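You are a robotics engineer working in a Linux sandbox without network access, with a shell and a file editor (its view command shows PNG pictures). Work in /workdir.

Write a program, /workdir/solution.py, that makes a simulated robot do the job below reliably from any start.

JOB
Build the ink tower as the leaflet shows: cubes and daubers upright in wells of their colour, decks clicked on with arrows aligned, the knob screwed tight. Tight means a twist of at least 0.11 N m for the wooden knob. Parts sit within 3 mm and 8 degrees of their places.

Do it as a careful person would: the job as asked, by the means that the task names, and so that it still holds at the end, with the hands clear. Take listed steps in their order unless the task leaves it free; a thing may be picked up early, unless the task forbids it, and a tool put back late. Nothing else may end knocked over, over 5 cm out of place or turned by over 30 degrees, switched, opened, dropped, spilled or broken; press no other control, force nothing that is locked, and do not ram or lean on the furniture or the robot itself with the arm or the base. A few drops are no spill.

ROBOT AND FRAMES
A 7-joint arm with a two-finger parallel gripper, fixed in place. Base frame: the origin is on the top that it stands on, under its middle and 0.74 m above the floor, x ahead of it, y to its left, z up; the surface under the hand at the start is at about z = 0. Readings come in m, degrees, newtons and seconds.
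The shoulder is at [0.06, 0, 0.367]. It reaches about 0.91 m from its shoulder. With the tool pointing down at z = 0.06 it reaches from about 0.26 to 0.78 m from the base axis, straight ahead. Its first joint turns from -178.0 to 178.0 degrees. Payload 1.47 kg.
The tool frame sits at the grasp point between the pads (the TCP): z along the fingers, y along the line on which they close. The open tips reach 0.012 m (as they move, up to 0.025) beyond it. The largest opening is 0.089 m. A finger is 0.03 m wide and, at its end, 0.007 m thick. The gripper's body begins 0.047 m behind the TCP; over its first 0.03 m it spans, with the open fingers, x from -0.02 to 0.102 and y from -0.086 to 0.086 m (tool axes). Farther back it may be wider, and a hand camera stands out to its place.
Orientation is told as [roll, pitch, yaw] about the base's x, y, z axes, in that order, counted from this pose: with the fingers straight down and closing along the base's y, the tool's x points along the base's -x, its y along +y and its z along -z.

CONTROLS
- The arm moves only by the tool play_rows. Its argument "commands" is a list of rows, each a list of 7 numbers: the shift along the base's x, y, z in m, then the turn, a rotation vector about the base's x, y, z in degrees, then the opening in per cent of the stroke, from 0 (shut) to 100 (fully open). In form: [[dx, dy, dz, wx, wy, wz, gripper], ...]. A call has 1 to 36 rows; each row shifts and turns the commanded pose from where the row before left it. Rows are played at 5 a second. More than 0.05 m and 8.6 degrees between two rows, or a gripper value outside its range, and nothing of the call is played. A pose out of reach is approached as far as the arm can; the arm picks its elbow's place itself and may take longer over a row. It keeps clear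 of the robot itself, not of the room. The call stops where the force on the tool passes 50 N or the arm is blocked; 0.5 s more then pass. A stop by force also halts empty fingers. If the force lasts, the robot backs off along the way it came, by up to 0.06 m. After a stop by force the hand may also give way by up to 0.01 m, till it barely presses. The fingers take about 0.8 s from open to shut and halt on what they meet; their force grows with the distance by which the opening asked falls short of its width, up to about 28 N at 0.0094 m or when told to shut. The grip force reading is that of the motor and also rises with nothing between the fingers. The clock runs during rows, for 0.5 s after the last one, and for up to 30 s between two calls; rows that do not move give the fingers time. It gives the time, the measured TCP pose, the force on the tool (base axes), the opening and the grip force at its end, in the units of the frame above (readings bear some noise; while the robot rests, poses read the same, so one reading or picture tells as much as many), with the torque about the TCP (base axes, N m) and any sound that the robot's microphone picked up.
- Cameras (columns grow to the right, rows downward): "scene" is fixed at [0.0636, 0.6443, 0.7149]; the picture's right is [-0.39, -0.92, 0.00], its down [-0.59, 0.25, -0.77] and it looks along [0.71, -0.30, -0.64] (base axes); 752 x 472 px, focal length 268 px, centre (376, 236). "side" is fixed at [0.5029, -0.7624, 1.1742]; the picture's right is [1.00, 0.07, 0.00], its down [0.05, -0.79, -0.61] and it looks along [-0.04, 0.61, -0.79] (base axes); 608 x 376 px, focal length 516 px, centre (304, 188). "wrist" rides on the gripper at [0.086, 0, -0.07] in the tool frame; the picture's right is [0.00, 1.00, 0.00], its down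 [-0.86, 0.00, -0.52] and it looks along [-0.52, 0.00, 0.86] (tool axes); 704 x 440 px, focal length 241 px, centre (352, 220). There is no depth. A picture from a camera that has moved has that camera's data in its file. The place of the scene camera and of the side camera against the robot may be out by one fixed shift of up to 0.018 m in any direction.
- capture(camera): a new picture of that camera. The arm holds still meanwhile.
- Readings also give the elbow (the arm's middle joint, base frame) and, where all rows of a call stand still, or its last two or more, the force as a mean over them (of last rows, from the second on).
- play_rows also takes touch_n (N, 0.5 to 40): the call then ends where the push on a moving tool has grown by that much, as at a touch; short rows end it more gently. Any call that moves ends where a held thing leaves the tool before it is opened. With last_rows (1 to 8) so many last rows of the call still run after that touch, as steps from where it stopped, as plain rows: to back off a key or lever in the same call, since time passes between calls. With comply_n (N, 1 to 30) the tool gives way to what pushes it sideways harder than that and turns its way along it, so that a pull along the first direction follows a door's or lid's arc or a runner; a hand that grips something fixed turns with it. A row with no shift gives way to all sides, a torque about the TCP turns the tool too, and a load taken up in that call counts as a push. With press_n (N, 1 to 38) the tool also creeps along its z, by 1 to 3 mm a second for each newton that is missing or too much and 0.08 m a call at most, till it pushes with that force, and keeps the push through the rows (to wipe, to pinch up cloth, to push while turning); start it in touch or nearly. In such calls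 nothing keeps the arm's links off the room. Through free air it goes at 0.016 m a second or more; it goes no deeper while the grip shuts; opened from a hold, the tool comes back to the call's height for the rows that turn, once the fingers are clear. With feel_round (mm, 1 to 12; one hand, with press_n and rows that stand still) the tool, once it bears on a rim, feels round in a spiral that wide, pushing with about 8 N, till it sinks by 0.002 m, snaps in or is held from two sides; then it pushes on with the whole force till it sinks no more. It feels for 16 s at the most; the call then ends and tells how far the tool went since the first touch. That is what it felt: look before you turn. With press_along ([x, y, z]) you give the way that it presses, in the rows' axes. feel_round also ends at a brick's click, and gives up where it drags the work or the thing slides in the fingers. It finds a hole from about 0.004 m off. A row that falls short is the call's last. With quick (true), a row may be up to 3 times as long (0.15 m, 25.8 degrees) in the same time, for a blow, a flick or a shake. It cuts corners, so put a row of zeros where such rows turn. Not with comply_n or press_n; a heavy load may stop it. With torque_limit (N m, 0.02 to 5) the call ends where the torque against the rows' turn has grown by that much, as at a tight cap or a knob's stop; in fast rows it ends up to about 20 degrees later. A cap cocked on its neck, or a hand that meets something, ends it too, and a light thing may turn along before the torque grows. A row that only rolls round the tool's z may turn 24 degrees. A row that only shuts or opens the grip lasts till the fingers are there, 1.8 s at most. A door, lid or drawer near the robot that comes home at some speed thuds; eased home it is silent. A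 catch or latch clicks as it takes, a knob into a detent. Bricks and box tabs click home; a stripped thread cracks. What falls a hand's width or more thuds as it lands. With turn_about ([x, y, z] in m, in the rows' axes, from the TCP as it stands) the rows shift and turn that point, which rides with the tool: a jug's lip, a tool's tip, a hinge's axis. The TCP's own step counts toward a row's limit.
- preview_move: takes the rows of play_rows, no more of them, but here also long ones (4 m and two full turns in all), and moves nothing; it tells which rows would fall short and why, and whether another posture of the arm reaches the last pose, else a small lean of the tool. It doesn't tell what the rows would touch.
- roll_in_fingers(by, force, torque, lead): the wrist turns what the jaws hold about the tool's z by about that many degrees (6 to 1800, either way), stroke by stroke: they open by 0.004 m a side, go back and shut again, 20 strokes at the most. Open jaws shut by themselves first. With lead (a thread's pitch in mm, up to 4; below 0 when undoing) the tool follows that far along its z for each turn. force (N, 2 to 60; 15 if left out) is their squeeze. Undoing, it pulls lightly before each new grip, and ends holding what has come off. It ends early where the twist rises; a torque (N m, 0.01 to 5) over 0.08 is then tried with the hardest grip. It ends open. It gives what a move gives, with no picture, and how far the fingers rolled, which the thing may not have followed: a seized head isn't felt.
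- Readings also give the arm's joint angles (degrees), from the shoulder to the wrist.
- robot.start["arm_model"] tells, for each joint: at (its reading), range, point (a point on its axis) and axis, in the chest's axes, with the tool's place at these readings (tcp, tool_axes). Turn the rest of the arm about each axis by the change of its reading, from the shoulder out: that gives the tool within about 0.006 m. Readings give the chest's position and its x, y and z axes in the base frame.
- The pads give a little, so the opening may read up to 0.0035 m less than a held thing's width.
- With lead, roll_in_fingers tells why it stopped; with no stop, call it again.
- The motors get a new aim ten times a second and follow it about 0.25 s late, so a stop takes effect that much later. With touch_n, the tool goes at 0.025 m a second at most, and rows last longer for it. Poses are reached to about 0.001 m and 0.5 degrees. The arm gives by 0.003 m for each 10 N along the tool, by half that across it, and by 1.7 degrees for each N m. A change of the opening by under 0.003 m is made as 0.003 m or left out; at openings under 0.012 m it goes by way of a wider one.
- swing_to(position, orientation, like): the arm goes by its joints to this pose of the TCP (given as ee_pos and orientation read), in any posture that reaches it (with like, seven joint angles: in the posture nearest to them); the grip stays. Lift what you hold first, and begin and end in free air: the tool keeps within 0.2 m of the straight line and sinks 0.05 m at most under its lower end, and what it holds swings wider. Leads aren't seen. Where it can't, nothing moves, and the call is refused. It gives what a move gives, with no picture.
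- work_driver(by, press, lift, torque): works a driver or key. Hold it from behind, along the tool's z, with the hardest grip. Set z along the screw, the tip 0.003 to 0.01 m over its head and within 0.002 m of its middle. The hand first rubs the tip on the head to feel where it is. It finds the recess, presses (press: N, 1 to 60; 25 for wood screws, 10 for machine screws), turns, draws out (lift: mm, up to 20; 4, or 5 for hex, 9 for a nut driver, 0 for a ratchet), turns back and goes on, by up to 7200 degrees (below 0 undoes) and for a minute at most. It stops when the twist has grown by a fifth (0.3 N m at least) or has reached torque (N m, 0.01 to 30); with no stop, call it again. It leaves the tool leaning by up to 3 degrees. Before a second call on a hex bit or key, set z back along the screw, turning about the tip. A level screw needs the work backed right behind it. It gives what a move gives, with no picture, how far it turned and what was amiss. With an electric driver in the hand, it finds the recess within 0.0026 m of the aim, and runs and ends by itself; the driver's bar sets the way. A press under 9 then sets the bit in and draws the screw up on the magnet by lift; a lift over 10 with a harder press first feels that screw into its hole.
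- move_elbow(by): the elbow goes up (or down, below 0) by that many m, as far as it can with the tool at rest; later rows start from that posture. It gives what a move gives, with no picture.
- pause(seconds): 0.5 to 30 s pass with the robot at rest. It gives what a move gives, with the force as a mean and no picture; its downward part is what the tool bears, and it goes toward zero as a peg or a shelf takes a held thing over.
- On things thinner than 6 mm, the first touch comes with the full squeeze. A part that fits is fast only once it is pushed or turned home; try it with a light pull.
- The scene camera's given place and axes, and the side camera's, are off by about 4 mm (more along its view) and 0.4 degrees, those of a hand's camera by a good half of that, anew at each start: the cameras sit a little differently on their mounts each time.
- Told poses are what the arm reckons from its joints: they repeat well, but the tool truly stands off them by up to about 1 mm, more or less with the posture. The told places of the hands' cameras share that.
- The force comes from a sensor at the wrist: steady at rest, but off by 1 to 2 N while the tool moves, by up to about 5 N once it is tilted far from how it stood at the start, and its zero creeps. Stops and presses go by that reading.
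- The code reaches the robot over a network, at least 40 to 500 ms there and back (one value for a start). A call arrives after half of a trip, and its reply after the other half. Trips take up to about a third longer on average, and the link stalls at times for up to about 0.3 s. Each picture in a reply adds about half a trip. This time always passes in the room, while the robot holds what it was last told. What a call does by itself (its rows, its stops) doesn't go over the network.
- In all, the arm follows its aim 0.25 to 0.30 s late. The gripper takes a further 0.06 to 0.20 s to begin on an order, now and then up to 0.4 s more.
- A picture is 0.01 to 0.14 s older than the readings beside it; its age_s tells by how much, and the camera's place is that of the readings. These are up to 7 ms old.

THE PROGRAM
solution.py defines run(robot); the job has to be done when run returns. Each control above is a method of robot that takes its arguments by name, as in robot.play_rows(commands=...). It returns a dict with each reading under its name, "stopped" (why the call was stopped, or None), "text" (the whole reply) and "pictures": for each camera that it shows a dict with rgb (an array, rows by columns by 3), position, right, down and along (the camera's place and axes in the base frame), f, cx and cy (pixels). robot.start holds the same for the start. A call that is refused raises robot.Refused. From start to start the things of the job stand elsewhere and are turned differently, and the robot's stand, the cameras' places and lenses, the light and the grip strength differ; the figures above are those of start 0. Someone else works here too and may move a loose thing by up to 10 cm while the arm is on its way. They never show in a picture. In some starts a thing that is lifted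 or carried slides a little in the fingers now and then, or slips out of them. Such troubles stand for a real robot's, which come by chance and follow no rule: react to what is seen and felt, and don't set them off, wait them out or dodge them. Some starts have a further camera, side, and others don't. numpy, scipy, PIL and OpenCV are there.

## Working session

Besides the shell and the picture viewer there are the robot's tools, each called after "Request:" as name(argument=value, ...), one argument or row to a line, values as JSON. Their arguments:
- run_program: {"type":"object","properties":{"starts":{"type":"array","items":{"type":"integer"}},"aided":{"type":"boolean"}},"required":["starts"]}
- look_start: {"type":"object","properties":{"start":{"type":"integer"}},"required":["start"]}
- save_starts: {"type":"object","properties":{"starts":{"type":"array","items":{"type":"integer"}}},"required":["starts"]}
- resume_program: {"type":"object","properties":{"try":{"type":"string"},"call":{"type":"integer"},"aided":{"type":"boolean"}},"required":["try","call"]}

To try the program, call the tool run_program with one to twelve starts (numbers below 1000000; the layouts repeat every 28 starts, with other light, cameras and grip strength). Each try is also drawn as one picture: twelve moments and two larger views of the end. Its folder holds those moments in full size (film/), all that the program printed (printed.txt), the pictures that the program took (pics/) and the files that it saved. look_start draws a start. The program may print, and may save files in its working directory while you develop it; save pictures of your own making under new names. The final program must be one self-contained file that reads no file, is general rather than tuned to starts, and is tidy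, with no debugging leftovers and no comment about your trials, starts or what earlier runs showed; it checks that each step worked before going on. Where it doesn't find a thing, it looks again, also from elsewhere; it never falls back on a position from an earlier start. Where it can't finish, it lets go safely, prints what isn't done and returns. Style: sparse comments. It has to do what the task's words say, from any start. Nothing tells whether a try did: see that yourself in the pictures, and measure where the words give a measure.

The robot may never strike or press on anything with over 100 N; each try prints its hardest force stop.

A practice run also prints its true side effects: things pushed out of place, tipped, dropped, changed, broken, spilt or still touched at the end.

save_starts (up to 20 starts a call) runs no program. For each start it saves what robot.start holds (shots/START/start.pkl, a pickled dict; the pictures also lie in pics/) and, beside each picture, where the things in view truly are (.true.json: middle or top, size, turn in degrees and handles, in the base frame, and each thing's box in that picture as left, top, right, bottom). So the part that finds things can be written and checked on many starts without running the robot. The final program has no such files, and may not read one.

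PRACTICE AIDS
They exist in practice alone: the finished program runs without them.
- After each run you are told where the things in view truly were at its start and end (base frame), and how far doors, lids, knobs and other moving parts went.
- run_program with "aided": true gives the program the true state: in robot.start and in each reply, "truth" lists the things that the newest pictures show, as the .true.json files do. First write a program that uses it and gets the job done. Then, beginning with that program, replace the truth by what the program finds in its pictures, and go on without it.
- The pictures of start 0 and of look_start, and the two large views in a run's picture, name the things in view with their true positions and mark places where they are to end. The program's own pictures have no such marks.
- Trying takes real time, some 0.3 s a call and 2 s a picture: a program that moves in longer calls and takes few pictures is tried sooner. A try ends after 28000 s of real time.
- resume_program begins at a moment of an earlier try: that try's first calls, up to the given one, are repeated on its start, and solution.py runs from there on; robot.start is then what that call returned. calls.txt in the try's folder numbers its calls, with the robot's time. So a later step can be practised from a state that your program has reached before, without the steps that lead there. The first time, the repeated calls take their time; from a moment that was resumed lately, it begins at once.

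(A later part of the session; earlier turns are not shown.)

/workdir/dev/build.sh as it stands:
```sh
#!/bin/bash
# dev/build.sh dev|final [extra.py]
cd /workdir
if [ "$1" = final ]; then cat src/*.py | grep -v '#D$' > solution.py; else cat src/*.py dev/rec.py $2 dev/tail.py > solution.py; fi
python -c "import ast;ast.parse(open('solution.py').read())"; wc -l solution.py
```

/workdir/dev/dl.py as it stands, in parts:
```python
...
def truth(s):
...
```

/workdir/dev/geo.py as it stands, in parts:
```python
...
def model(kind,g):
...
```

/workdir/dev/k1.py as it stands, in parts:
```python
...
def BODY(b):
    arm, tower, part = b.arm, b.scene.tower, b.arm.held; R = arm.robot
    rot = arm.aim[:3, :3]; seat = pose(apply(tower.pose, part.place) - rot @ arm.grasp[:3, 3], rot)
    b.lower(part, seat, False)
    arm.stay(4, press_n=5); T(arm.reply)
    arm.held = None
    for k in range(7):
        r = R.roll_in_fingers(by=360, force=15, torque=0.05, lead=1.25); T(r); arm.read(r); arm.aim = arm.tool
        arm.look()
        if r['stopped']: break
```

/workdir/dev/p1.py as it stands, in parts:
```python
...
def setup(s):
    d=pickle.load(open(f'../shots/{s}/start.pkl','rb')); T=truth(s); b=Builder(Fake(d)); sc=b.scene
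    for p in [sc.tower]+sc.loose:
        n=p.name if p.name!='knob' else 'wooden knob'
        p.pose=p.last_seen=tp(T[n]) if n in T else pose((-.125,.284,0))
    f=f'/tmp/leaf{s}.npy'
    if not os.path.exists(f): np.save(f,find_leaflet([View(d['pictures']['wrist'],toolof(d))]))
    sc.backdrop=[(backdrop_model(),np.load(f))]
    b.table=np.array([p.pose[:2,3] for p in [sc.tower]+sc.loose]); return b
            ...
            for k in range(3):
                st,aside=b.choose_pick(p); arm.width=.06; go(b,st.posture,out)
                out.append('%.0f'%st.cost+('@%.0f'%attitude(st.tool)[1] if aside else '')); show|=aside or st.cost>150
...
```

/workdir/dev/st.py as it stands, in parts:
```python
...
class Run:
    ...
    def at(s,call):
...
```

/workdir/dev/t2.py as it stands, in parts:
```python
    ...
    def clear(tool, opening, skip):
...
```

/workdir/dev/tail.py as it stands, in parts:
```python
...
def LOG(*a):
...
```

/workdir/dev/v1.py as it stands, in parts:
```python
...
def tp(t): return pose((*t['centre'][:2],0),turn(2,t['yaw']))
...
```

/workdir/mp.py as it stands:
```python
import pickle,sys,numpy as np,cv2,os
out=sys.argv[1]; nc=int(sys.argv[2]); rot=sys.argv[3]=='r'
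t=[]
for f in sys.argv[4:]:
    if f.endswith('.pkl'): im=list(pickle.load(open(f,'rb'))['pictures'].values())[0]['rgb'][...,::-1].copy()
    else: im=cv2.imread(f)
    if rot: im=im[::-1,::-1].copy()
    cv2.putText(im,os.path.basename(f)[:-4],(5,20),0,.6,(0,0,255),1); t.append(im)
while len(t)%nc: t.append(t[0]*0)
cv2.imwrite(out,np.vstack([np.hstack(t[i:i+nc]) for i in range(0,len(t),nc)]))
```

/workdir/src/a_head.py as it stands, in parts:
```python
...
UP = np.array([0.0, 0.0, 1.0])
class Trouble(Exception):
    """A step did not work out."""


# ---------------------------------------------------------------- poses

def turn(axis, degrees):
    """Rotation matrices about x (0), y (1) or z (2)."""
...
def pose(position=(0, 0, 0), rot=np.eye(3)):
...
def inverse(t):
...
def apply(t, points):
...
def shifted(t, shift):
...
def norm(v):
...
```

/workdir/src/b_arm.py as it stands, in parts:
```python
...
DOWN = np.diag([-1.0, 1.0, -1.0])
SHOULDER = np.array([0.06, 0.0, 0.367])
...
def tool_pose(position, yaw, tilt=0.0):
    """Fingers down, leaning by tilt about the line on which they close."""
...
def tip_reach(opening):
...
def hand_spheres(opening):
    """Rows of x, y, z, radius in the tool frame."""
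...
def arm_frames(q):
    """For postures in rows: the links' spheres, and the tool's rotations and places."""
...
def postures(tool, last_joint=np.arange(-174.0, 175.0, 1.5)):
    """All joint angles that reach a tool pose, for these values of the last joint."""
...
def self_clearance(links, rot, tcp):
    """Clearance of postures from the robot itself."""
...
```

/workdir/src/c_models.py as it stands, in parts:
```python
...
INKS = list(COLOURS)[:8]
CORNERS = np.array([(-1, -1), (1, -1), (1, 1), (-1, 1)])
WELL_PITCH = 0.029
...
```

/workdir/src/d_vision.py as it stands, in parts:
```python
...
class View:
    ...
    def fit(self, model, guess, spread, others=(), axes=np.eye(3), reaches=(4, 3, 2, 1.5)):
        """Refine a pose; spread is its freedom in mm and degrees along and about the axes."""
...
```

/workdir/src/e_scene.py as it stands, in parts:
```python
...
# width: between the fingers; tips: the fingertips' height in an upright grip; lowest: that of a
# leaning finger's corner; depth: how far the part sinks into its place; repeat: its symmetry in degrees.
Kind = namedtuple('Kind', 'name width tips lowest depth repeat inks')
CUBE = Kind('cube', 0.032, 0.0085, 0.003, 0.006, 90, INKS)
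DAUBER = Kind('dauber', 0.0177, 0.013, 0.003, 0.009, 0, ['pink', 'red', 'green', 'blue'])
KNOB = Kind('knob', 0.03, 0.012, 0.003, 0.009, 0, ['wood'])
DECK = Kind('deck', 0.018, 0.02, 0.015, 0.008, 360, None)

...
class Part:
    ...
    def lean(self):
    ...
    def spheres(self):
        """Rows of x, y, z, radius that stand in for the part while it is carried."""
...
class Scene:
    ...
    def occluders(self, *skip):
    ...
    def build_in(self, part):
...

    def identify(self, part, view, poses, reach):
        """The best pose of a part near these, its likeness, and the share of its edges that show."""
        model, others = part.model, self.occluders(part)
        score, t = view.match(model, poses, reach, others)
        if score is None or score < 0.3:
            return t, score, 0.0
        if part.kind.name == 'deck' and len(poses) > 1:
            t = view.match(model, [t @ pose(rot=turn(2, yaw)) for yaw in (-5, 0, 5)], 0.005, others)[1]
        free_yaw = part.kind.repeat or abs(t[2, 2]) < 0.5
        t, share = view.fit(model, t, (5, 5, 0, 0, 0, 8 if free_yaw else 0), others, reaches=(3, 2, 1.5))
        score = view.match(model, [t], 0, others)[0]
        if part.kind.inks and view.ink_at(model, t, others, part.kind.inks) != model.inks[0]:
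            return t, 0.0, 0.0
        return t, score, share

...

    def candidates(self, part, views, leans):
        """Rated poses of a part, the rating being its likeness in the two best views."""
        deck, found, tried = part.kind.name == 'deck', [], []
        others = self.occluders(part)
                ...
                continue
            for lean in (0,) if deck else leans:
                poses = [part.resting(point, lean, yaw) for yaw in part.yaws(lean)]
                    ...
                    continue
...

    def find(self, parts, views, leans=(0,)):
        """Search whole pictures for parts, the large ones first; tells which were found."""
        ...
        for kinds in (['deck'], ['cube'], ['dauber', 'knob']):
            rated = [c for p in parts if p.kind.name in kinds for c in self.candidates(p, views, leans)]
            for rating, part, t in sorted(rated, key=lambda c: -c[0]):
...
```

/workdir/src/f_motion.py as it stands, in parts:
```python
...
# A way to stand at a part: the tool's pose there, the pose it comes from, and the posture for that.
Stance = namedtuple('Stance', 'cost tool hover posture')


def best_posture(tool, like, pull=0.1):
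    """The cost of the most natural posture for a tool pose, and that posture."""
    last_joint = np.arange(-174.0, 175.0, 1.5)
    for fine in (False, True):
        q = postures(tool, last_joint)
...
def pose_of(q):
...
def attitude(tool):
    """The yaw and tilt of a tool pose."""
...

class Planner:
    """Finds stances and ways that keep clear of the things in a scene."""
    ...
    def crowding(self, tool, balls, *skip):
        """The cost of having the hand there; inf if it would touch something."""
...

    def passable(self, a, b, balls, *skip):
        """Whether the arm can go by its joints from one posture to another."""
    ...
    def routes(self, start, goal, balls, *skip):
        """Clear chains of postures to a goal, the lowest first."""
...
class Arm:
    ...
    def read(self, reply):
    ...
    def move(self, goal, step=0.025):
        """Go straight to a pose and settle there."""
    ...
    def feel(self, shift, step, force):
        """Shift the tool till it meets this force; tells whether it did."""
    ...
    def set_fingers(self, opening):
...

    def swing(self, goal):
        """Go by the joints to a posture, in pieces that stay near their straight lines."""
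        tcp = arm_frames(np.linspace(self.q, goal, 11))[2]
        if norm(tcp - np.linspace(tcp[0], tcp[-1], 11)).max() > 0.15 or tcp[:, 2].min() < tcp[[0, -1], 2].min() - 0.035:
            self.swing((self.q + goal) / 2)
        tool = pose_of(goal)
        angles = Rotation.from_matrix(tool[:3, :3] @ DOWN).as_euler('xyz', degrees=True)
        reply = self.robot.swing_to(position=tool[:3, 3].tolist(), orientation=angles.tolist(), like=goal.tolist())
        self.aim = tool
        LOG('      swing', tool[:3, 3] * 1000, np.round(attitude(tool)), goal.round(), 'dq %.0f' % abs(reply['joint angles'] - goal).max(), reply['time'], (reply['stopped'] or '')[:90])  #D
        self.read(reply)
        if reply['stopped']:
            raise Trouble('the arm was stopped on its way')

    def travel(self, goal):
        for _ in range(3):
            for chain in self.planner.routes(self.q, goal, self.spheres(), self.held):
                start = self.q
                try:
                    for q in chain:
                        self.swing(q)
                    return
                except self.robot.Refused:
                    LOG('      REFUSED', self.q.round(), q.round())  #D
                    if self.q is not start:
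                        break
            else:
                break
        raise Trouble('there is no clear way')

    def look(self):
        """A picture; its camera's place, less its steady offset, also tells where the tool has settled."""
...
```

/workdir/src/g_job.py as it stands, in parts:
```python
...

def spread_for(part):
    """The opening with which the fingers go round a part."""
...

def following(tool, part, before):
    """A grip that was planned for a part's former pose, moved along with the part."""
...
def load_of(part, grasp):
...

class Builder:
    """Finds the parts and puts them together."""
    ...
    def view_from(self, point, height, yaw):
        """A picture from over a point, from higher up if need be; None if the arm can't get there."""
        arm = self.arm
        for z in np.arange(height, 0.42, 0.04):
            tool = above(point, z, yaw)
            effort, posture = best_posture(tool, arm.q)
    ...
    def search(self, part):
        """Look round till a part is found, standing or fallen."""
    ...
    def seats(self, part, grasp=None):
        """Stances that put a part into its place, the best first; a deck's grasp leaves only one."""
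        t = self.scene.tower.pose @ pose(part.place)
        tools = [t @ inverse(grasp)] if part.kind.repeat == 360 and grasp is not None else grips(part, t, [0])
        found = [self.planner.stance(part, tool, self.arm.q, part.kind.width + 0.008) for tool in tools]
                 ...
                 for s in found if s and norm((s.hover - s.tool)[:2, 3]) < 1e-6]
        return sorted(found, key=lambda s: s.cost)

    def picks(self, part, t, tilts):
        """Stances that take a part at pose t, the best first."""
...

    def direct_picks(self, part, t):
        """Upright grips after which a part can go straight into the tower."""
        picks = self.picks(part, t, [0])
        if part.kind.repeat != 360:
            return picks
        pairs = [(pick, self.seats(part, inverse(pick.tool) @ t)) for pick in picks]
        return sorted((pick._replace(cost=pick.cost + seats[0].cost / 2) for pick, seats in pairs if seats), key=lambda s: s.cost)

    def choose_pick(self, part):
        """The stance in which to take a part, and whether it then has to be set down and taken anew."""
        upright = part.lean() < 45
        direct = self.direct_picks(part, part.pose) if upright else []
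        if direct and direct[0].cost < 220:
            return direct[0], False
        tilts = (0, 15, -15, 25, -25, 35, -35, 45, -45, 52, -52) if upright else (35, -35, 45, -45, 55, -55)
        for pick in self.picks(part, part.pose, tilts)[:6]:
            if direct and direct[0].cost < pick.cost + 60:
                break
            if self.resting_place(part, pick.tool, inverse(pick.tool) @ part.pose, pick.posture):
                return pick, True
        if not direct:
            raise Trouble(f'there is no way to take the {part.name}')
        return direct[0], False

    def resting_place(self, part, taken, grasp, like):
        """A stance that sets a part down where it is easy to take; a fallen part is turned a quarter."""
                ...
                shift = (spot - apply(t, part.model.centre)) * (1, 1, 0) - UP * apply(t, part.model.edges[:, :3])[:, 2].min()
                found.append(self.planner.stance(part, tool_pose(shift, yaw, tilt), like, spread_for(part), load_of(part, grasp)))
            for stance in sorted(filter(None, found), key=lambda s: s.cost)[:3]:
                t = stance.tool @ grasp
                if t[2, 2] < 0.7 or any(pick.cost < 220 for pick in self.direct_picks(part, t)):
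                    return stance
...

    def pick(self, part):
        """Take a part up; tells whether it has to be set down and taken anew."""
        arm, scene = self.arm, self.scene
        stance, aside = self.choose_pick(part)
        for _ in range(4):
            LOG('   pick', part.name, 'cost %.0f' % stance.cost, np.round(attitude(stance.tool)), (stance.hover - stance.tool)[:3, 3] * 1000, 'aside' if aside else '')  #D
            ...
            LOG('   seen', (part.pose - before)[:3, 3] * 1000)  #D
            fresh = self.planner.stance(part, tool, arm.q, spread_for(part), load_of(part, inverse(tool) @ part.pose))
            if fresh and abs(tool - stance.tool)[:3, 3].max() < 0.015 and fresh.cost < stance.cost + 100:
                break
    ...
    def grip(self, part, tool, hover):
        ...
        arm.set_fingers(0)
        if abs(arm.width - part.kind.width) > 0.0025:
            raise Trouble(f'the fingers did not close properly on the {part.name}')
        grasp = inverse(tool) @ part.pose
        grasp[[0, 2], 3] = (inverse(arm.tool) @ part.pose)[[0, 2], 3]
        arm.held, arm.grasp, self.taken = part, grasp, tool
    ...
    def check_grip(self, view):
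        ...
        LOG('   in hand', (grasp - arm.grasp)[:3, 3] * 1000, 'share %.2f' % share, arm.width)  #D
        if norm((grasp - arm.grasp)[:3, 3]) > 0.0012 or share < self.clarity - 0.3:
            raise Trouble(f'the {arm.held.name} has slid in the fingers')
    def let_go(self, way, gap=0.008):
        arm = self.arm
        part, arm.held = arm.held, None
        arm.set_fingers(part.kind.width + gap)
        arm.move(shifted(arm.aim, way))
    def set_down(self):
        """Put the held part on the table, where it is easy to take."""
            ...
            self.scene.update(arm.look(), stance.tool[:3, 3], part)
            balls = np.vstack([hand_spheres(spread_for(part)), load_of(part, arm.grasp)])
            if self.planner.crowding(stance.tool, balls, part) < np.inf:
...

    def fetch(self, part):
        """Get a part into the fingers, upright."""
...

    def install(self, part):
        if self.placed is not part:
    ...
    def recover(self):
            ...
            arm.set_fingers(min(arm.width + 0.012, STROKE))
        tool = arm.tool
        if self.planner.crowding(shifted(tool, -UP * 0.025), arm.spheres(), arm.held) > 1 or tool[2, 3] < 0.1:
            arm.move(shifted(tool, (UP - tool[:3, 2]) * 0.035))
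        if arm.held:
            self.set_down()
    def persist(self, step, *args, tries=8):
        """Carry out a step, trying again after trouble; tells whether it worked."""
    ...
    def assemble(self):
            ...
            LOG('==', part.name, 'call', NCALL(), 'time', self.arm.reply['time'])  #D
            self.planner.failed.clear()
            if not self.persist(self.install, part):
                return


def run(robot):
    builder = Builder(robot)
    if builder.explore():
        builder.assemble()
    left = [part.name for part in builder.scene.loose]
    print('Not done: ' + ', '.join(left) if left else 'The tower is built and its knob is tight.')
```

View /workdir/m.png

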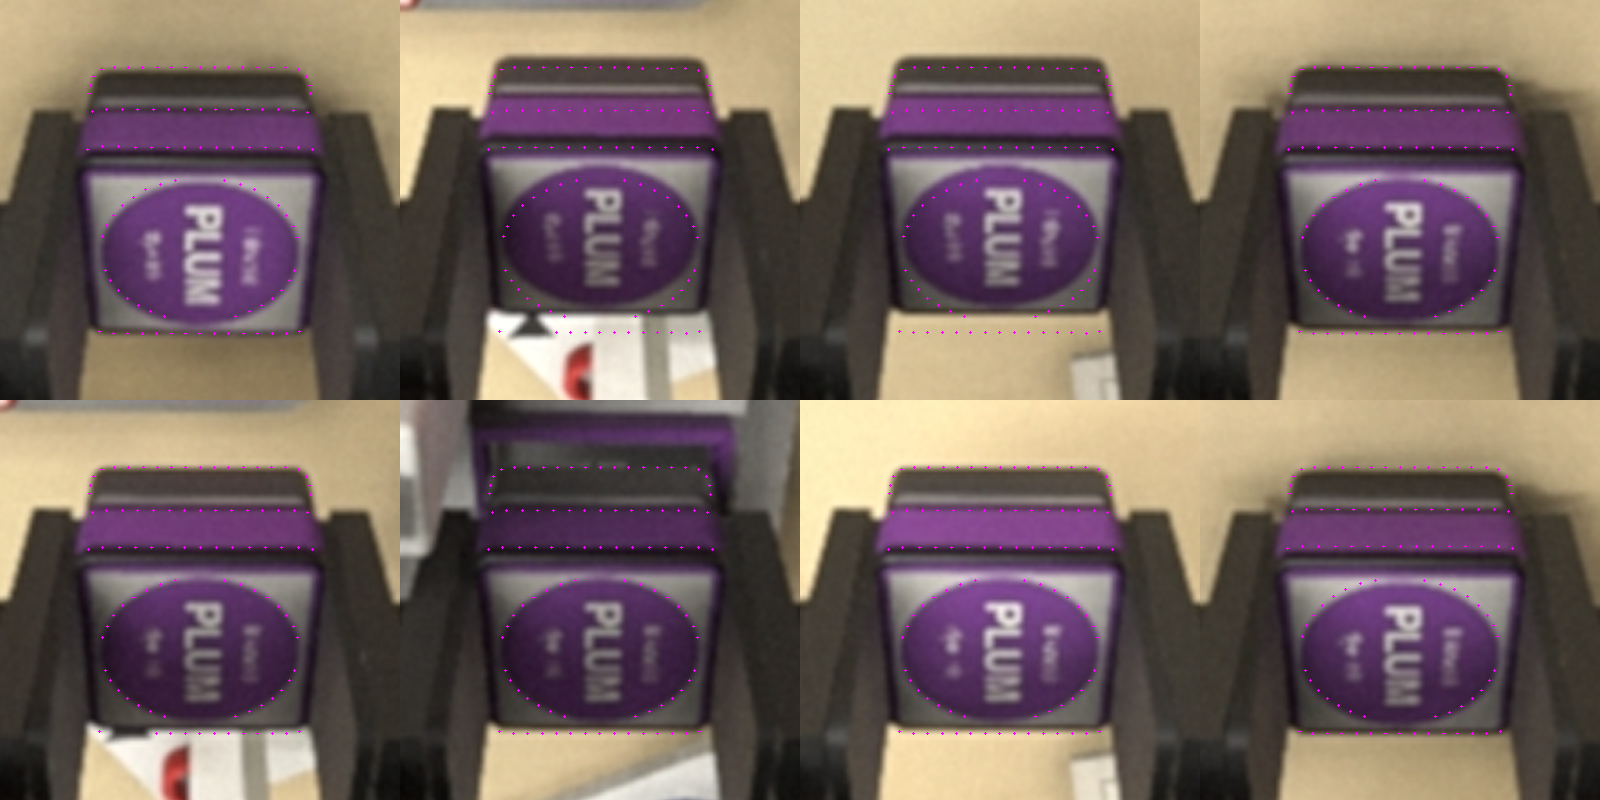

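```bash
cd /workdir/dev; cat > q1.py <<'E'
from st import *
r=Run('013_start0')
for c in (86,89,91,103,109):
    b,v=r.at(c); a=b.arm
    t,sh=v.fit(a.held.model,a.tool@a.grasp,(3,.3,3,0,8,.3),b.scene.occluders(a.held),turn(2,attitude(a.tool)[0]),(5,4,3,2,1.5)); d=inverse(a.tool)@t
    print(c,(apply(d,a.held.model.centre)-apply(a.grasp,a.held.model.centre))*1000,Rotation.from_matrix(d[:3,:3]@a.grasp[:3,:3].T).as_rotvec(degrees=True),'%.2f'%sh)
print([ (j['range']) for j in r.L[0][2]['arm_model']['joints']] if 'joints' in r.L[0][2]['arm_model'] else r.L[0][2]['arm_model'])
for s in range(28):
    T=truth(s); t=tp(T['tower base']); w=[norm(apply(t,np.r_[c*WELL_PITCH,0])[:2]-SHOULDER[:2]) for c in CORNERS]
    if min(w)<.25: print(s,t[:2,3],np.array(w)*1000)
for rr in (.18,.2,.22):
  for z in (.048,.09,.138,.18,.23):
    tool=tool_pose((.06+rr,0,z),180); q=postures(tool,np.arange(-174,175,.1)); cl=self_clearance(*arm_frames(q)); ok=(q[:,5]>3)&(abs(q[:,4])<100)&(q[:,3]<177)&(cl>.008)
    if ok.any():
        k=np.flatnonzero(ok)[abs(q[ok,4]).argmin()]; print(rr,z,q[k].round(),'%.3f'%cl[k],arm_frames(q[k][None])[0][0,3])
    else: print(rr,z,'none', cl.max())
E
python q1.py
```

```text
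86 [-0.58  0.   -0.07] [-0.   -0.12  0.08] 0.89
89 [ 0.09 -0.02  2.77] [0.   0.98 0.03] 0.93
91 [0.05 0.02 2.88] [-0.    0.97  0.02] 0.96
103 [-0.21  0.01  0.36] [-0.    0.44  0.04] 0.94
109 [-0.82  0.02  0.99] [0.   0.15 0.03] 0.65
{'at': [-48.38, -6.56, 4.52, 126.2, 0.66, 60.29, 135.81], 'range': [[-175.0, 175.0], [-116.0, 118.0], [-175.0, 175.0], [-3.0, 181.0], [-175.0, 175.0], [-95.0, 178.0], [-175.0, 175.0]], 'point': [[0.06, 0.0, 0.0], [0.06, 0.0, 0.0], [0.0378, 0.025, 0.2911], [0.0754, -0.0111, 0.2971], [0.3169, -0.2447, 0.195], [0.3169, -0.2447, 0.195], [0.3715, -0.2977, 0.0981]], 'axis': [[0.0, 0.0, 1.0], [0.7476, 0.6642, 0.0], [-0.0759, 0.0855, 0.9934], [0.6933, 0.7206, -0.009], [0.6232, -0.6057, -0.4947], [0.6974, 0.7167, 0.001], [0.0015, 0.0, -1.0]], 'slides': [False, False, False, False, False, False, False], 'tcp': [0.3717, -0.2977, -0.0517], 'tool_axes': [[-1.0, 0.0006, -0.0015], [0.0006, 1.0, 0.0], [0.0015, 0.0, -1.0]]}
3 [ 0.33 -0.08] [247.07 256.98 313.08 305.  ]
4 [ 0.15 -0.22] [253.82 198.41 224.54 274.73]
10 [0.29 0.  ] [188.02 243.13 264.95 215.49]
11 [0.26 0.12] [212.86 269.16 262.94 204.94]
16 [ 0.22 -0.23] [237.7  291.32 315.99 267.36]
0.18 0.048 none 0.07000000000000016
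0.18 0.09 none 0.07000000000000016
0.18 0.138 none 0.072134126401397
0.18 0.18 [-128.  100.  111.  177.  -70.  101.   49.] 0.040 [-0.08 -0.26  0.33]
0.18 0.23 [-148.   73.  144.  175.  -35.   77.   29.] 0.008 [-0.15 -0.17  0.49]
0.2 0.048 [ 70.  20. -44. 168.  98.  14. -71.] 0.075 [0.14 0.11 0.63]
0.2 0.09 [-130.   18.  106.  177.  -66.   19.   41.] 0.037 [ 0.05 -0.09  0.65]
0.2 0.138 [-134.   60.  108.  177.  -70.   61.   43.] 0.040 [-0.07 -0.21  0.53]
0.2 0.18 [-144.   60.  130.  177.  -49.   62.   33.] 0.040 [-0.11 -0.17  0.54]
0.2 0.23 [-172.   56.  170.  175.   -9.   62.    7.] 0.008 [-0.15 -0.04  0.57]
0.22 0.048 [-34.  15.  13. 165. -89.   3.  67.] 0.088 [ 0.17 -0.06  0.64]
0.22 0.09 [-147.    8.  135.  177.  -33.   10.   21.] 0.037 [ 0.08 -0.03  0.66]
0.22 0.138 [-153.   30.  139.  177.  -38.   33.   24.] 0.040 [-0.03 -0.08  0.64]
0.22 0.18 [ -0. -39.   0. 177.   0.  42.  -0.] 0.041 [-0.08  0.    0.63]
0.22 0.23 [ -0. -49.   0. 172.   0.  57.  -0.] 0.035 [-0.12  0.    0.6 ]
```

```bash
cd /workdir
cat dev/p2.py; cd dev; python - <<'E'
from v1 import *
for s in (12,15,21):
    T=truth(s); print(s,{k:(np.round(v['centre'][:2],3).tolist(),round(v['yaw'])) for k,v in T.items()})
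E
cd ..; python mp.py m.png 2 n shots/15/pics/000_scene.png shots/21/pics/000_scene.png shots/12/pics/000_scene.png shots/15/pics/000_wrist.png
```

```text
from p1 import *
def why(b,p,tool,op):
    P=b.planner; balls=np.vstack([hand_spheres(op),hand_spheres(p.kind.width)]); pts=apply(tool,balls[:,:3])
    gap=b.scene.distance(pts,p)-balls[:,3]; st=(stand_distance(pts)-balls[:,3]).min()
    e,q=best_posture(shifted(tool,UP*.09),b.arm.q); s='att %s r %.3f gap %.1f stand %.0f hover %.0f %s'%(np.round(attitude(tool)),norm((tool[:3,3]-SHOULDER)[:2]),gap.min()*1000,st*1000,e,None if q is None else q.round())
    if q is not None:
        e2,q2=best_posture(tool,q,1.5)
        if q2 is not None:
            l=arm_frames(np.array([q,q2])); s+=' low %.0f %s dl %.2f self %s'%(e2,q2.round(),norm(l[0][0]-l[0][1]).max(),(self_clearance(*l)*1000).round())
    print('   ',s)
for s,name,mode in eval(sys.argv[1]):
    b=setup(s); sc=b.scene
    for p in list(sc.loose):
        if p.name==name: break
        sc.build_in(p)
    print(s,name,p.pose[:2,3])
    if mode=='s':
        for tool in list(grips(p,sc.tower.pose@pose(p.place),[0]))[::1 if p.kind.repeat else 3]: why(b,p,tool,p.kind.width+.008)
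    else:
        for tool in list(grips(p,p.pose,mode))[::1 if p.kind.repeat else 3]: why(b,p,tool,spread_for(p))
12 {'tower base': ([0.361, 0.109], 11), 'pink cube': ([0.075, 0.428], 175), 'orange cube': ([0.533, 0.163], 71), 'red cube': ([0.017, 0.479], -110), 'purple cube': ([0.173, 0.088], 95), 'yellow cube': ([0.273, 0.222], -140), 'green cube': ([0.608, 0.291], -106), 'blue cube': ([0.502, 0.007], -112), 'pink dauber': ([0.779, 0.271], -2), 'red dauber': ([-0.125, 0.284], 170), 'green dauber': ([0.595, 0.16], 114), 'blue dauber': ([0.263, 0.298], -68), 'cube deck': ([0.132, 0.29], -49), 'dauber deck': ([0.401, 0.281], 71), 'wooden knob': ([0.631, 0.41], 14), 'leaflet': ([0.376, 0.497], 1)}
15 {'tower base': ([0.312, 0.368], 177), 'pink cube': ([0.295, 0.587], -126), 'orange cube': ([0.37, 0.21], -86), 'red cube': ([0.388, 0.734], 161), 'purple cube': ([0.489, 0.693], -4), 'yellow cube': ([0.205, 0.741], -14), 'green cube': ([0.506, 0.125], 27), 'teal cube': ([0.203, 0.405], 90), 'blue cube': ([0.233, -0.033], 144), 'pink dauber': ([0.255, 0.082], -149), 'red dauber': ([0.316, 0.518], 45), 'green dauber': ([0.383, 0.162], -150), 'blue dauber': ([0.246, 0.529], -172), 'cube deck': ([0.428, 0.5], -90), 'dauber deck': ([0.069, 0.3], 101), 'wooden knob': ([0.204, 0.468], 145)}
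21 {'tower base': ([0.143, -0.298], -89), 'pink cube': ([0.243, -0.271], -102), 'orange cube': ([0.291, -0.475], 79), 'red cube': ([0.314, -0.226], 123), 'purple cube': ([0.284, -0.152], 162), 'yellow cube': ([0.2, -0.086], -86), 'green cube': ([0.089, -0.581], 92), 'teal cube': ([0.392, -0.254], 84), 'blue cube': ([0.349, -0.435], -41), 'pink dauber': ([0.225, -0.55], 4), 'red dauber': ([0.132, -0.195], 98), 'green dauber': ([0.236, -0.366], 120), 'blue dauber': ([0.34, -0.116], -45), 'cube deck': ([0.355, 0.12], -27), 'dauber deck': ([0.249, -0.649], 11), 'wooden knob': ([0.172, -0.452], -1)}Traceback (most recent call last):
  File "/workdir/mp.py", line 10, in <module>
    cv2.imwrite(out,np.vstack([np.hstack(t[i:i+nc]) for i in range(0,len(t),nc)]))
                               ~~~~~~~~~^^^^^^^^^^^
    return _nx.concatenate(arrs, 1, dtype=dtype, casting=casting)
           ~~~~~~~~~~~~~~~^^^^^^^^^^^^^^^^^^^^^^^^^^^^^^^^^^^^^^^
ValueError: all the input array dimensions except for the concatenation axis must match exactly, but along dimension 0, the array at index 0 has size 472 and the array at index 1 has size 440
```

View /workdir/m.png

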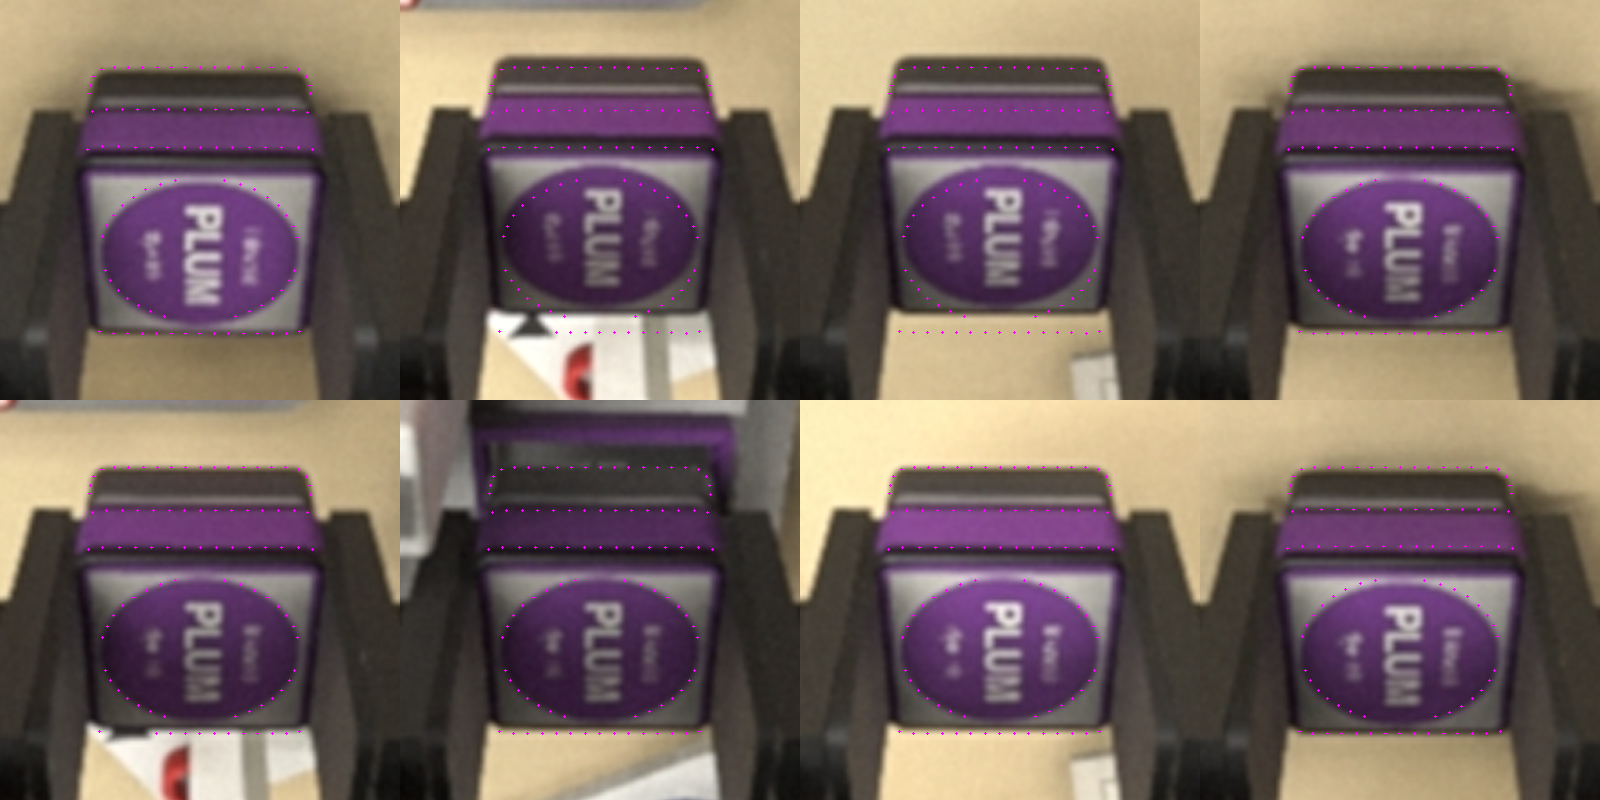

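```bash
cd /workdir; python - <<'E'
p='src/f_motion.py'; s=open(p).read()
old=s[s.index("    def swing(self, goal)"):s.index("    def travel(")]
new='''    def swing(self, goal):
        """Go by the joints to a posture, in pieces that stay near their straight lines."""
        for _ in range(6):
            path = np.linspace(self.q, goal, 21)
            tcp = arm_frames(path)[2]
            stops = [k for k in range(20, 2, -1) if (k == 20 or k < 17 and abs(path[k, 5]) > 10)
                     and norm(tcp[:k + 1] - np.linspace(tcp[0], tcp[k], k + 1)).max() < 0.16
                     and tcp[:k + 1, 2].min() > tcp[[0, k], 2].min() - 0.035]
            reached = next((k for k in stops[::2] if self.swing_to(path[k])), None)
            if reached in (None, 20):
                break
        return reached == 20

    def swing_to(self, q):
        tool = pose_of(q)
        angles = Rotation.from_matrix(tool[:3, :3] @ DOWN).as_euler('xyz', degrees=True)
        try:
            reply = self.robot.swing_to(position=tool[:3, 3].tolist(), orientation=angles.tolist(), like=q.tolist())
        except self.robot.Refused:
            LOG('      REFUSED', self.q.round(), q.round())  #D
            return False
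        self.aim = tool
        LOG('      swing', tool[:3, 3] * 1000, np.round(attitude(tool)), q.round(), 'dq %.0f' % abs(reply['joint angles'] - q).max(), reply['time'], (reply['stopped'] or '')[:90], reply.get('heard', ''))  #D
        self.read(reply)
        if reply['stopped']:
            raise Trouble('the arm was stopped on its way')
        return True

'''
s=s.replace(old,new)
old=s[s.index("    def travel("):s.index("    def look(")]
new='''    def travel(self, goal):
        for _ in range(3):
            start = self.q
            for chain in self.planner.routes(start, goal, self.spheres(), self.held):
                if all(self.swing(q) for q in chain):
                    return
                if self.q is not start:
                    break
            else:
                break
        raise Trouble('there is no clear way')

'''
s=s.replace(old,new)
# grips and picks move to the planner
g=open('src/g_job.py').read()
helpers=g[g.index("def spread_for"):g.index("class Builder")]
g=g.replace(helpers,"")
helpers='''def girth(part, grasp=np.eye(4)):
    """A part's width between the fingers."""
    return part.kind.width * (abs(grasp[1, :2]).sum() if part.kind is CUBE else 1)


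def spread_for(part, grasp=np.eye(4)):
    """The opening with which the fingers go round a part."""
    return girth(part, grasp) + 0.014


def grips(part, t, tilts=(0,), skews=(0,)):
    """Tool poses that take a part at pose t, leaning by these tilts from its axis."""
    kind = part.kind
    if t[2, 2] < -0.5:
        t = t @ pose(UP * part.model.high[2], turn(1, 180))
    fingers = hand_spheres(kind.width)
    for tilt in tilts:
        height = max(kind.tips, kind.lowest + 0.015 * np.sin(np.radians(abs(tilt))))
        for yaw in np.add.outer(range(0, 360, 90 if kind.repeat else 30), skews).ravel():
            tool = t @ tool_pose(UP * height, yaw, tilt) @ pose((0, 0, -tip_reach(kind.width)))
            if abs(tool[2, 1]) < 0.1 and tool[2, 2] < -0.5:
                lowest = (apply(tool, fingers[:, :3])[:, 2] - fingers[:, 3])[fingers[:, 3] < 0.008].min()
                yield shifted(tool, UP * max(0.0035 - lowest, 0))


'''+helpers[helpers.index("def following"):]
s=s.replace("class Planner:",helpers+"class Planner:")
s=s.replace('''    def passable(self''','''    def pick(self, part, t, tool, like):
        grasp = inverse(tool) @ t
        stance = self.stance(part, tool, like, spread_for(part, grasp), load_of(part, grasp))
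        return stance and stance._replace(cost=stance.cost + 6000 * (girth(part, grasp) - part.kind.width))

    def picks(self, part, t, like, tilts=(0,), skews=(0,)):
        """Stances that take a part at pose t, the best first."""
        return cheapest(self.pick(part, t, tool, like) for tool in grips(part, t, tilts, skews))

    def all_picks(self, part, like):
        """Stances that get a part off the table in any grip, the best first."""
        tilts = (0, 15, -15, 25, -25, 35, -35, 45, -45, 52, -52) if part.lean() < 45 else (35, -35, 45, -45, 55, -55)
        picks = self.picks(part, part.pose, like, tilts)
        if part.kind is CUBE and part.lean() < 45 and not (picks and picks[0].cost < EASY):
            picks += self.picks(part, part.pose, like, tilts, (-30, -15, 15, 30))
        return cheapest(picks)

    def passable(self''')
s=s.replace('''Stance = namedtuple('Stance', 'cost tool hover posture')
''','''Stance = namedtuple('Stance', 'cost tool hover posture')
EASY = 220


def cheapest(stances):
    return sorted(filter(None, stances), key=lambda s: s.cost)
''')
open(p,'w').write(s)

s=g
old=s[s.index("    def picks(self"):s.index("    def resting_place")]
new='''    def direct_picks(self, part, t):
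        """Upright grips after which a part can go straight into the tower."""
        picks = self.planner.picks(part, t, self.arm.q)
        if part.kind.repeat != 360:
            return picks
        pairs = [(pick, self.seats(part, inverse(pick.tool) @ t)) for pick in picks]
        return cheapest(pick._replace(cost=pick.cost + seats[0].cost / 2) for pick, seats in pairs if seats)

    def choose_pick(self, part, aside):
        """The stance in which to take a part, and whether it then has to be set down and taken anew."""
        direct = self.direct_picks(part, part.pose) if part.lean() < 45 and not aside else []
        if direct and direct[0].cost < EASY:
            return direct[0], False
        for pick in self.planner.all_picks(part, self.arm.q)[:6]:
            if direct and direct[0].cost < pick.cost + 60:
                break
            if self.resting_place(part, pick.tool, inverse(pick.tool) @ part.pose, pick.posture):
                return pick, True
        if not direct:
            raise HemmedIn(f'there is no way to take the {part.name}')
        return direct[0], False

'''
s=s.replace(old,new)
s=s.replace("else grips(part, t, [0])","else grips(part, t)")
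s=s.replace("        return sorted(found, key=lambda s: s.cost)\n","        return cheapest(found)\n")
s=s.replace("like, spread_for(part), load_of(part, grasp)))","like, spread_for(part, grasp), load_of(part, grasp)))")
s=s.replace("for stance in sorted(filter(None, found), key=lambda s: s.cost)[:3]:","for stance in cheapest(found)[:3]:")
s=s.replace("any(pick.cost < 220 for","any(pick.cost < EASY for")
s=s.replace('''    def pick(self, part):
        """Take a part up; tells whether it has to be set down and taken anew."""
        arm, scene = self.arm, self.scene
        stance, aside = self.choose_pick(part)''','''    def pick(self, part, to_move=False):
        """Take a part up; tells whether it has to be set down and taken anew."""
        arm, scene = self.arm, self.scene
        stance, aside = self.choose_pick(part, to_move)''')
s=s.replace("            stance, aside = self.choose_pick(part)\n","            stance, aside = self.choose_pick(part, to_move)\n")
s=s.replace("fresh = self.planner.stance(part, tool, arm.q, spread_for(part), load_of(part, inverse(tool) @ part.pose))","fresh = self.planner.pick(part, part.pose, tool, arm.q)")
s=s.replace("if fresh and abs(tool - stance.tool)[:3, 3].max() < 0.015 and fresh.cost < stance.cost + 100:","if fresh and abs(tool - stance.tool)[:3, 3].max() < 0.015 and fresh.cost < stance.cost + 100 \\\n                    and abs(part.pose[2, 2] - before[2, 2]) < 0.3 and abs(tool - stance.tool).max() < 0.3:")
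s=s.replace('''        arm = self.arm
        arm.opening = spread_for(part)
        arm.move(shifted(tool, (hover - tool)[:3, 3] * 0.8))''','''        arm, grasp = self.arm, inverse(tool) @ part.pose
        arm.opening = spread_for(part, grasp)
        arm.move(shifted(tool, (hover - tool)[:3, 3] * 0.8))''')
s=s.replace('''        if abs(arm.width - part.kind.width) > 0.0025:
            raise Trouble(f'the fingers did not close properly on the {part.name}')
        grasp = inverse(tool) @ part.pose
''','''        if not part.kind.width - 0.0025 < arm.width < girth(part, grasp) + 0.0025:
            raise Trouble(f'the fingers did not close properly on the {part.name}')
''')
s=s.replace("> 0.0012 or share < self.clarity - 0.3:","> 0.0007 or share < 0.45 * self.clarity:")
s=s.replace("arm.set_fingers(part.kind.width + gap)","arm.set_fingers(arm.width + gap)").replace("        part, arm.held = arm.held, None\n","        arm.held = None\n")
s=s.replace("hand_spheres(spread_for(part)), load_of(part, arm.grasp)","hand_spheres(arm.width + 0.014), load_of(part, arm.grasp)")
old=s[s.index("    def fetch("):s.index("    def install(")]
new='''    def move_aside(self, part):
        self.search(part)
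        self.pick(part, to_move=True)
        self.set_down()

    def neighbours(self, part, reach):
        near = [p for p in self.scene.loose if p is not part and p.pose is not None]
        return sorted((p for p in near if norm((p.pose - part.pose)[:2, 3]) < reach), key=lambda p: norm((p.pose - part.pose)[:2, 3]))

    def make_room(self):
        """Move aside what the growing tower would hem in."""
        for part in self.neighbours(self.scene.tower, 0.2):
            if part.pose is not None and part is not self.scene.loose[0]:
                later = Planner(self.scene.at_turn_of(part)).all_picks(part, self.arm.q)
                if not (later and later[0].cost < 1.5 * EASY):
                    self.persist(self.move_aside, part, tries=2)

    def fetch(self, part):
        """Get a part into the fingers, upright."""
        for _ in range(5):
            self.search(part)
            try:
                if not self.pick(part):
                    return
                self.set_down()
            except HemmedIn:
                in_way = [p for p in self.neighbours(part, 0.15) if self.planner.all_picks(p, self.arm.q)]
                if not in_way:
                    raise
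                self.move_aside(in_way[0])
        raise Trouble(f'the {part.name} cannot be taken upright')

'''
s=s.replace(old,new)
s=s.replace('''            self.planner.failed.clear()
''','''            self.planner.failed.clear()
            if part.kind.name == 'deck':
                self.make_room()
''')
s=s.replace('''        tool = arm.tool
        if self.planner.crowding(shifted(tool, -UP * 0.025), arm.spheres(), arm.held) > 1 or tool[2, 3] < 0.1:
            arm.move(shifted(tool, (UP - tool[:3, 2]) * 0.035))
''','''        if self.planner.crowding(shifted(arm.tool, -UP * 0.025), arm.spheres(), arm.held) > 1 or arm.tool[2, 3] < 0.1:
            arm.feel((UP - arm.tool[:3, 2]) * 0.035, 0.005, 8)
''')
s=s.replace('''def run(robot):''','''    def finish(self):
        """Leave the hand empty and clear."""
        arm = self.arm
        if not self.persist(self.recover, tries=2) and arm.held:
            self.persist(self.put_down_here, tries=2)
        self.persist(self.view_from, arm.tool[:3, 3], 0.36, attitude(arm.tool)[0], tries=2)

    def put_down_here(self):
        arm = self.arm
        arm.feel(-UP * arm.tool[2, 3], 0.01, 4)
        self.let_go(UP * 0.08)


def run(robot):''').replace("                return\n\n\n    def finish","                return\n\n    def finish")
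s=s.replace('''        builder.assemble()
''','''        builder.assemble()
    builder.finish()
''')
open('src/g_job.py','w').write(s)

p='src/a_head.py'; s=open(p).read()
s=s.replace('''    """A step did not work out."""
''','''    """A step did not work out."""


class HemmedIn(Trouble):
    """The hand cannot get at a part."""
''')
open(p,'w').write(s)

p='src/e_scene.py'; s=open(p).read()
s=s.replace('''    def identify(self''','''    def at_turn_of(self, part):
        """The scene as it will be when a part is due."""
        scene = copy.copy(self)
        scene.tower, scene.loose = copy.copy(self.tower), list(self.loose)
        while scene.loose[0] is not part:
            scene.build_in(scene.loose[0])
        return scene

    def identify(self''')
s=s.replace("def candidates(self, part, views, leans):","def candidates(self, part, views):")
s=s.replace("for lean in (0,) if deck else leans:","for lean in (0,) if part.last_seen is None else part.kind.leans:")
s=s.replace("def find(self, parts, views, leans=(0,)):","def find(self, parts, views):").replace("self.candidates(p, views, leans)","self.candidates(p, views)")
s=s.replace("'name width tips lowest depth repeat inks')","'name width tips lowest depth repeat inks leans')")
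s=s.replace("0.006, 90, INKS)","0.006, 90, INKS, (0, 90, 180))").replace("'green', 'blue'])\nKNOB","'green', 'blue'], (0, 90))\nKNOB").replace("0, ['wood'])\nDECK","0, ['wood'], (0, 90, 180))\nDECK").replace("360, None)","360, None, (0,))")
s=s.replace("# leaning finger's corner; depth: how far the part sinks into its place; repeat: its symmetry in degrees.","# leaning finger's corner; depth: how far the part sinks into its place; repeat: its symmetry in degrees;\n# inks: the colours it comes in; leans: the ways in which it can lie.")
open(p,'w').write(s)

p='dev/p1.py'; s=open(p).read()
s=s.replace("pose((-.125,.284,0))","pose((.02,.3,0))").replace("st,aside=b.choose_pick(p)","st,aside=b.choose_pick(p,False)")
s=s.replace('''        try:
            for k''','''        try:
            if p.kind.name=='deck':
                for o in b.neighbours(sc.tower,.2):
                    if o is p: continue
                    later=Planner(sc.at_turn_of(o)).all_picks(o,arm.q)
                    if not (later and later[0].cost<330):
                        st,_=b.choose_pick(o,True); g=inverse(st.tool)@o.pose; o.pose=b.resting_place(o,st.tool,g,arm.q).tool@g; out.append('EARLY %s %.0f@%.0f'%(o.name,st.cost,attitude(st.tool)[1])); show=True
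            for k''')
open(p,'w').write(s)
E
dev/build.sh dev; cd dev; export OMP_NUM_THREADS=1 OPENBLAS_NUM_THREADS=1; python p1.py 15 12 10 & python p1.py 21 13 27; wait
```

```text
1687 solution.py
21 28s leaf 0.46 -0.32 0 cube deck EARLY red dauber 45@-15 12 s13
15 32s leaf 0.50 0.42 0 red cube 70@25 8 s83 | purple cube 179@-35 v2 15 s83 | yellow cube 39@15 5 s91
12 13s leaf 0.37 0.42 90 purple cube 126@-15 v2 4 v2 s90 | pink dauber 50@15 4 s15
13 23s leaf 0.51 0.26 0 red cube 40@-15 4 s81 | purple cube v2 230@45 v2 15 s92 | green cube v2 61@-15 4 s90 | green dauber v2 107@-25 8 v2 s22
10 12s leaf 0.48 0.22 48 pink cube v2 37 s204F | red cube 171@-35 13 s90 | purple cube v2 11 v3 s248F | yellow cube v2 19 v2 s186F | pink dauber 16 s154
27 15s leaf 0.44 -0.30 0 blue cube 39@15 5 s85 | pink dauber 40@15 6 s22 | red dauber v2 192@52 v2 v2 17 s27
```

```bash
cd /workdir; ls runs | tail -4; dev/build.sh dev
```

```text
011_start3
012_start3
013_start0
013_start1
1687 solution.py
```

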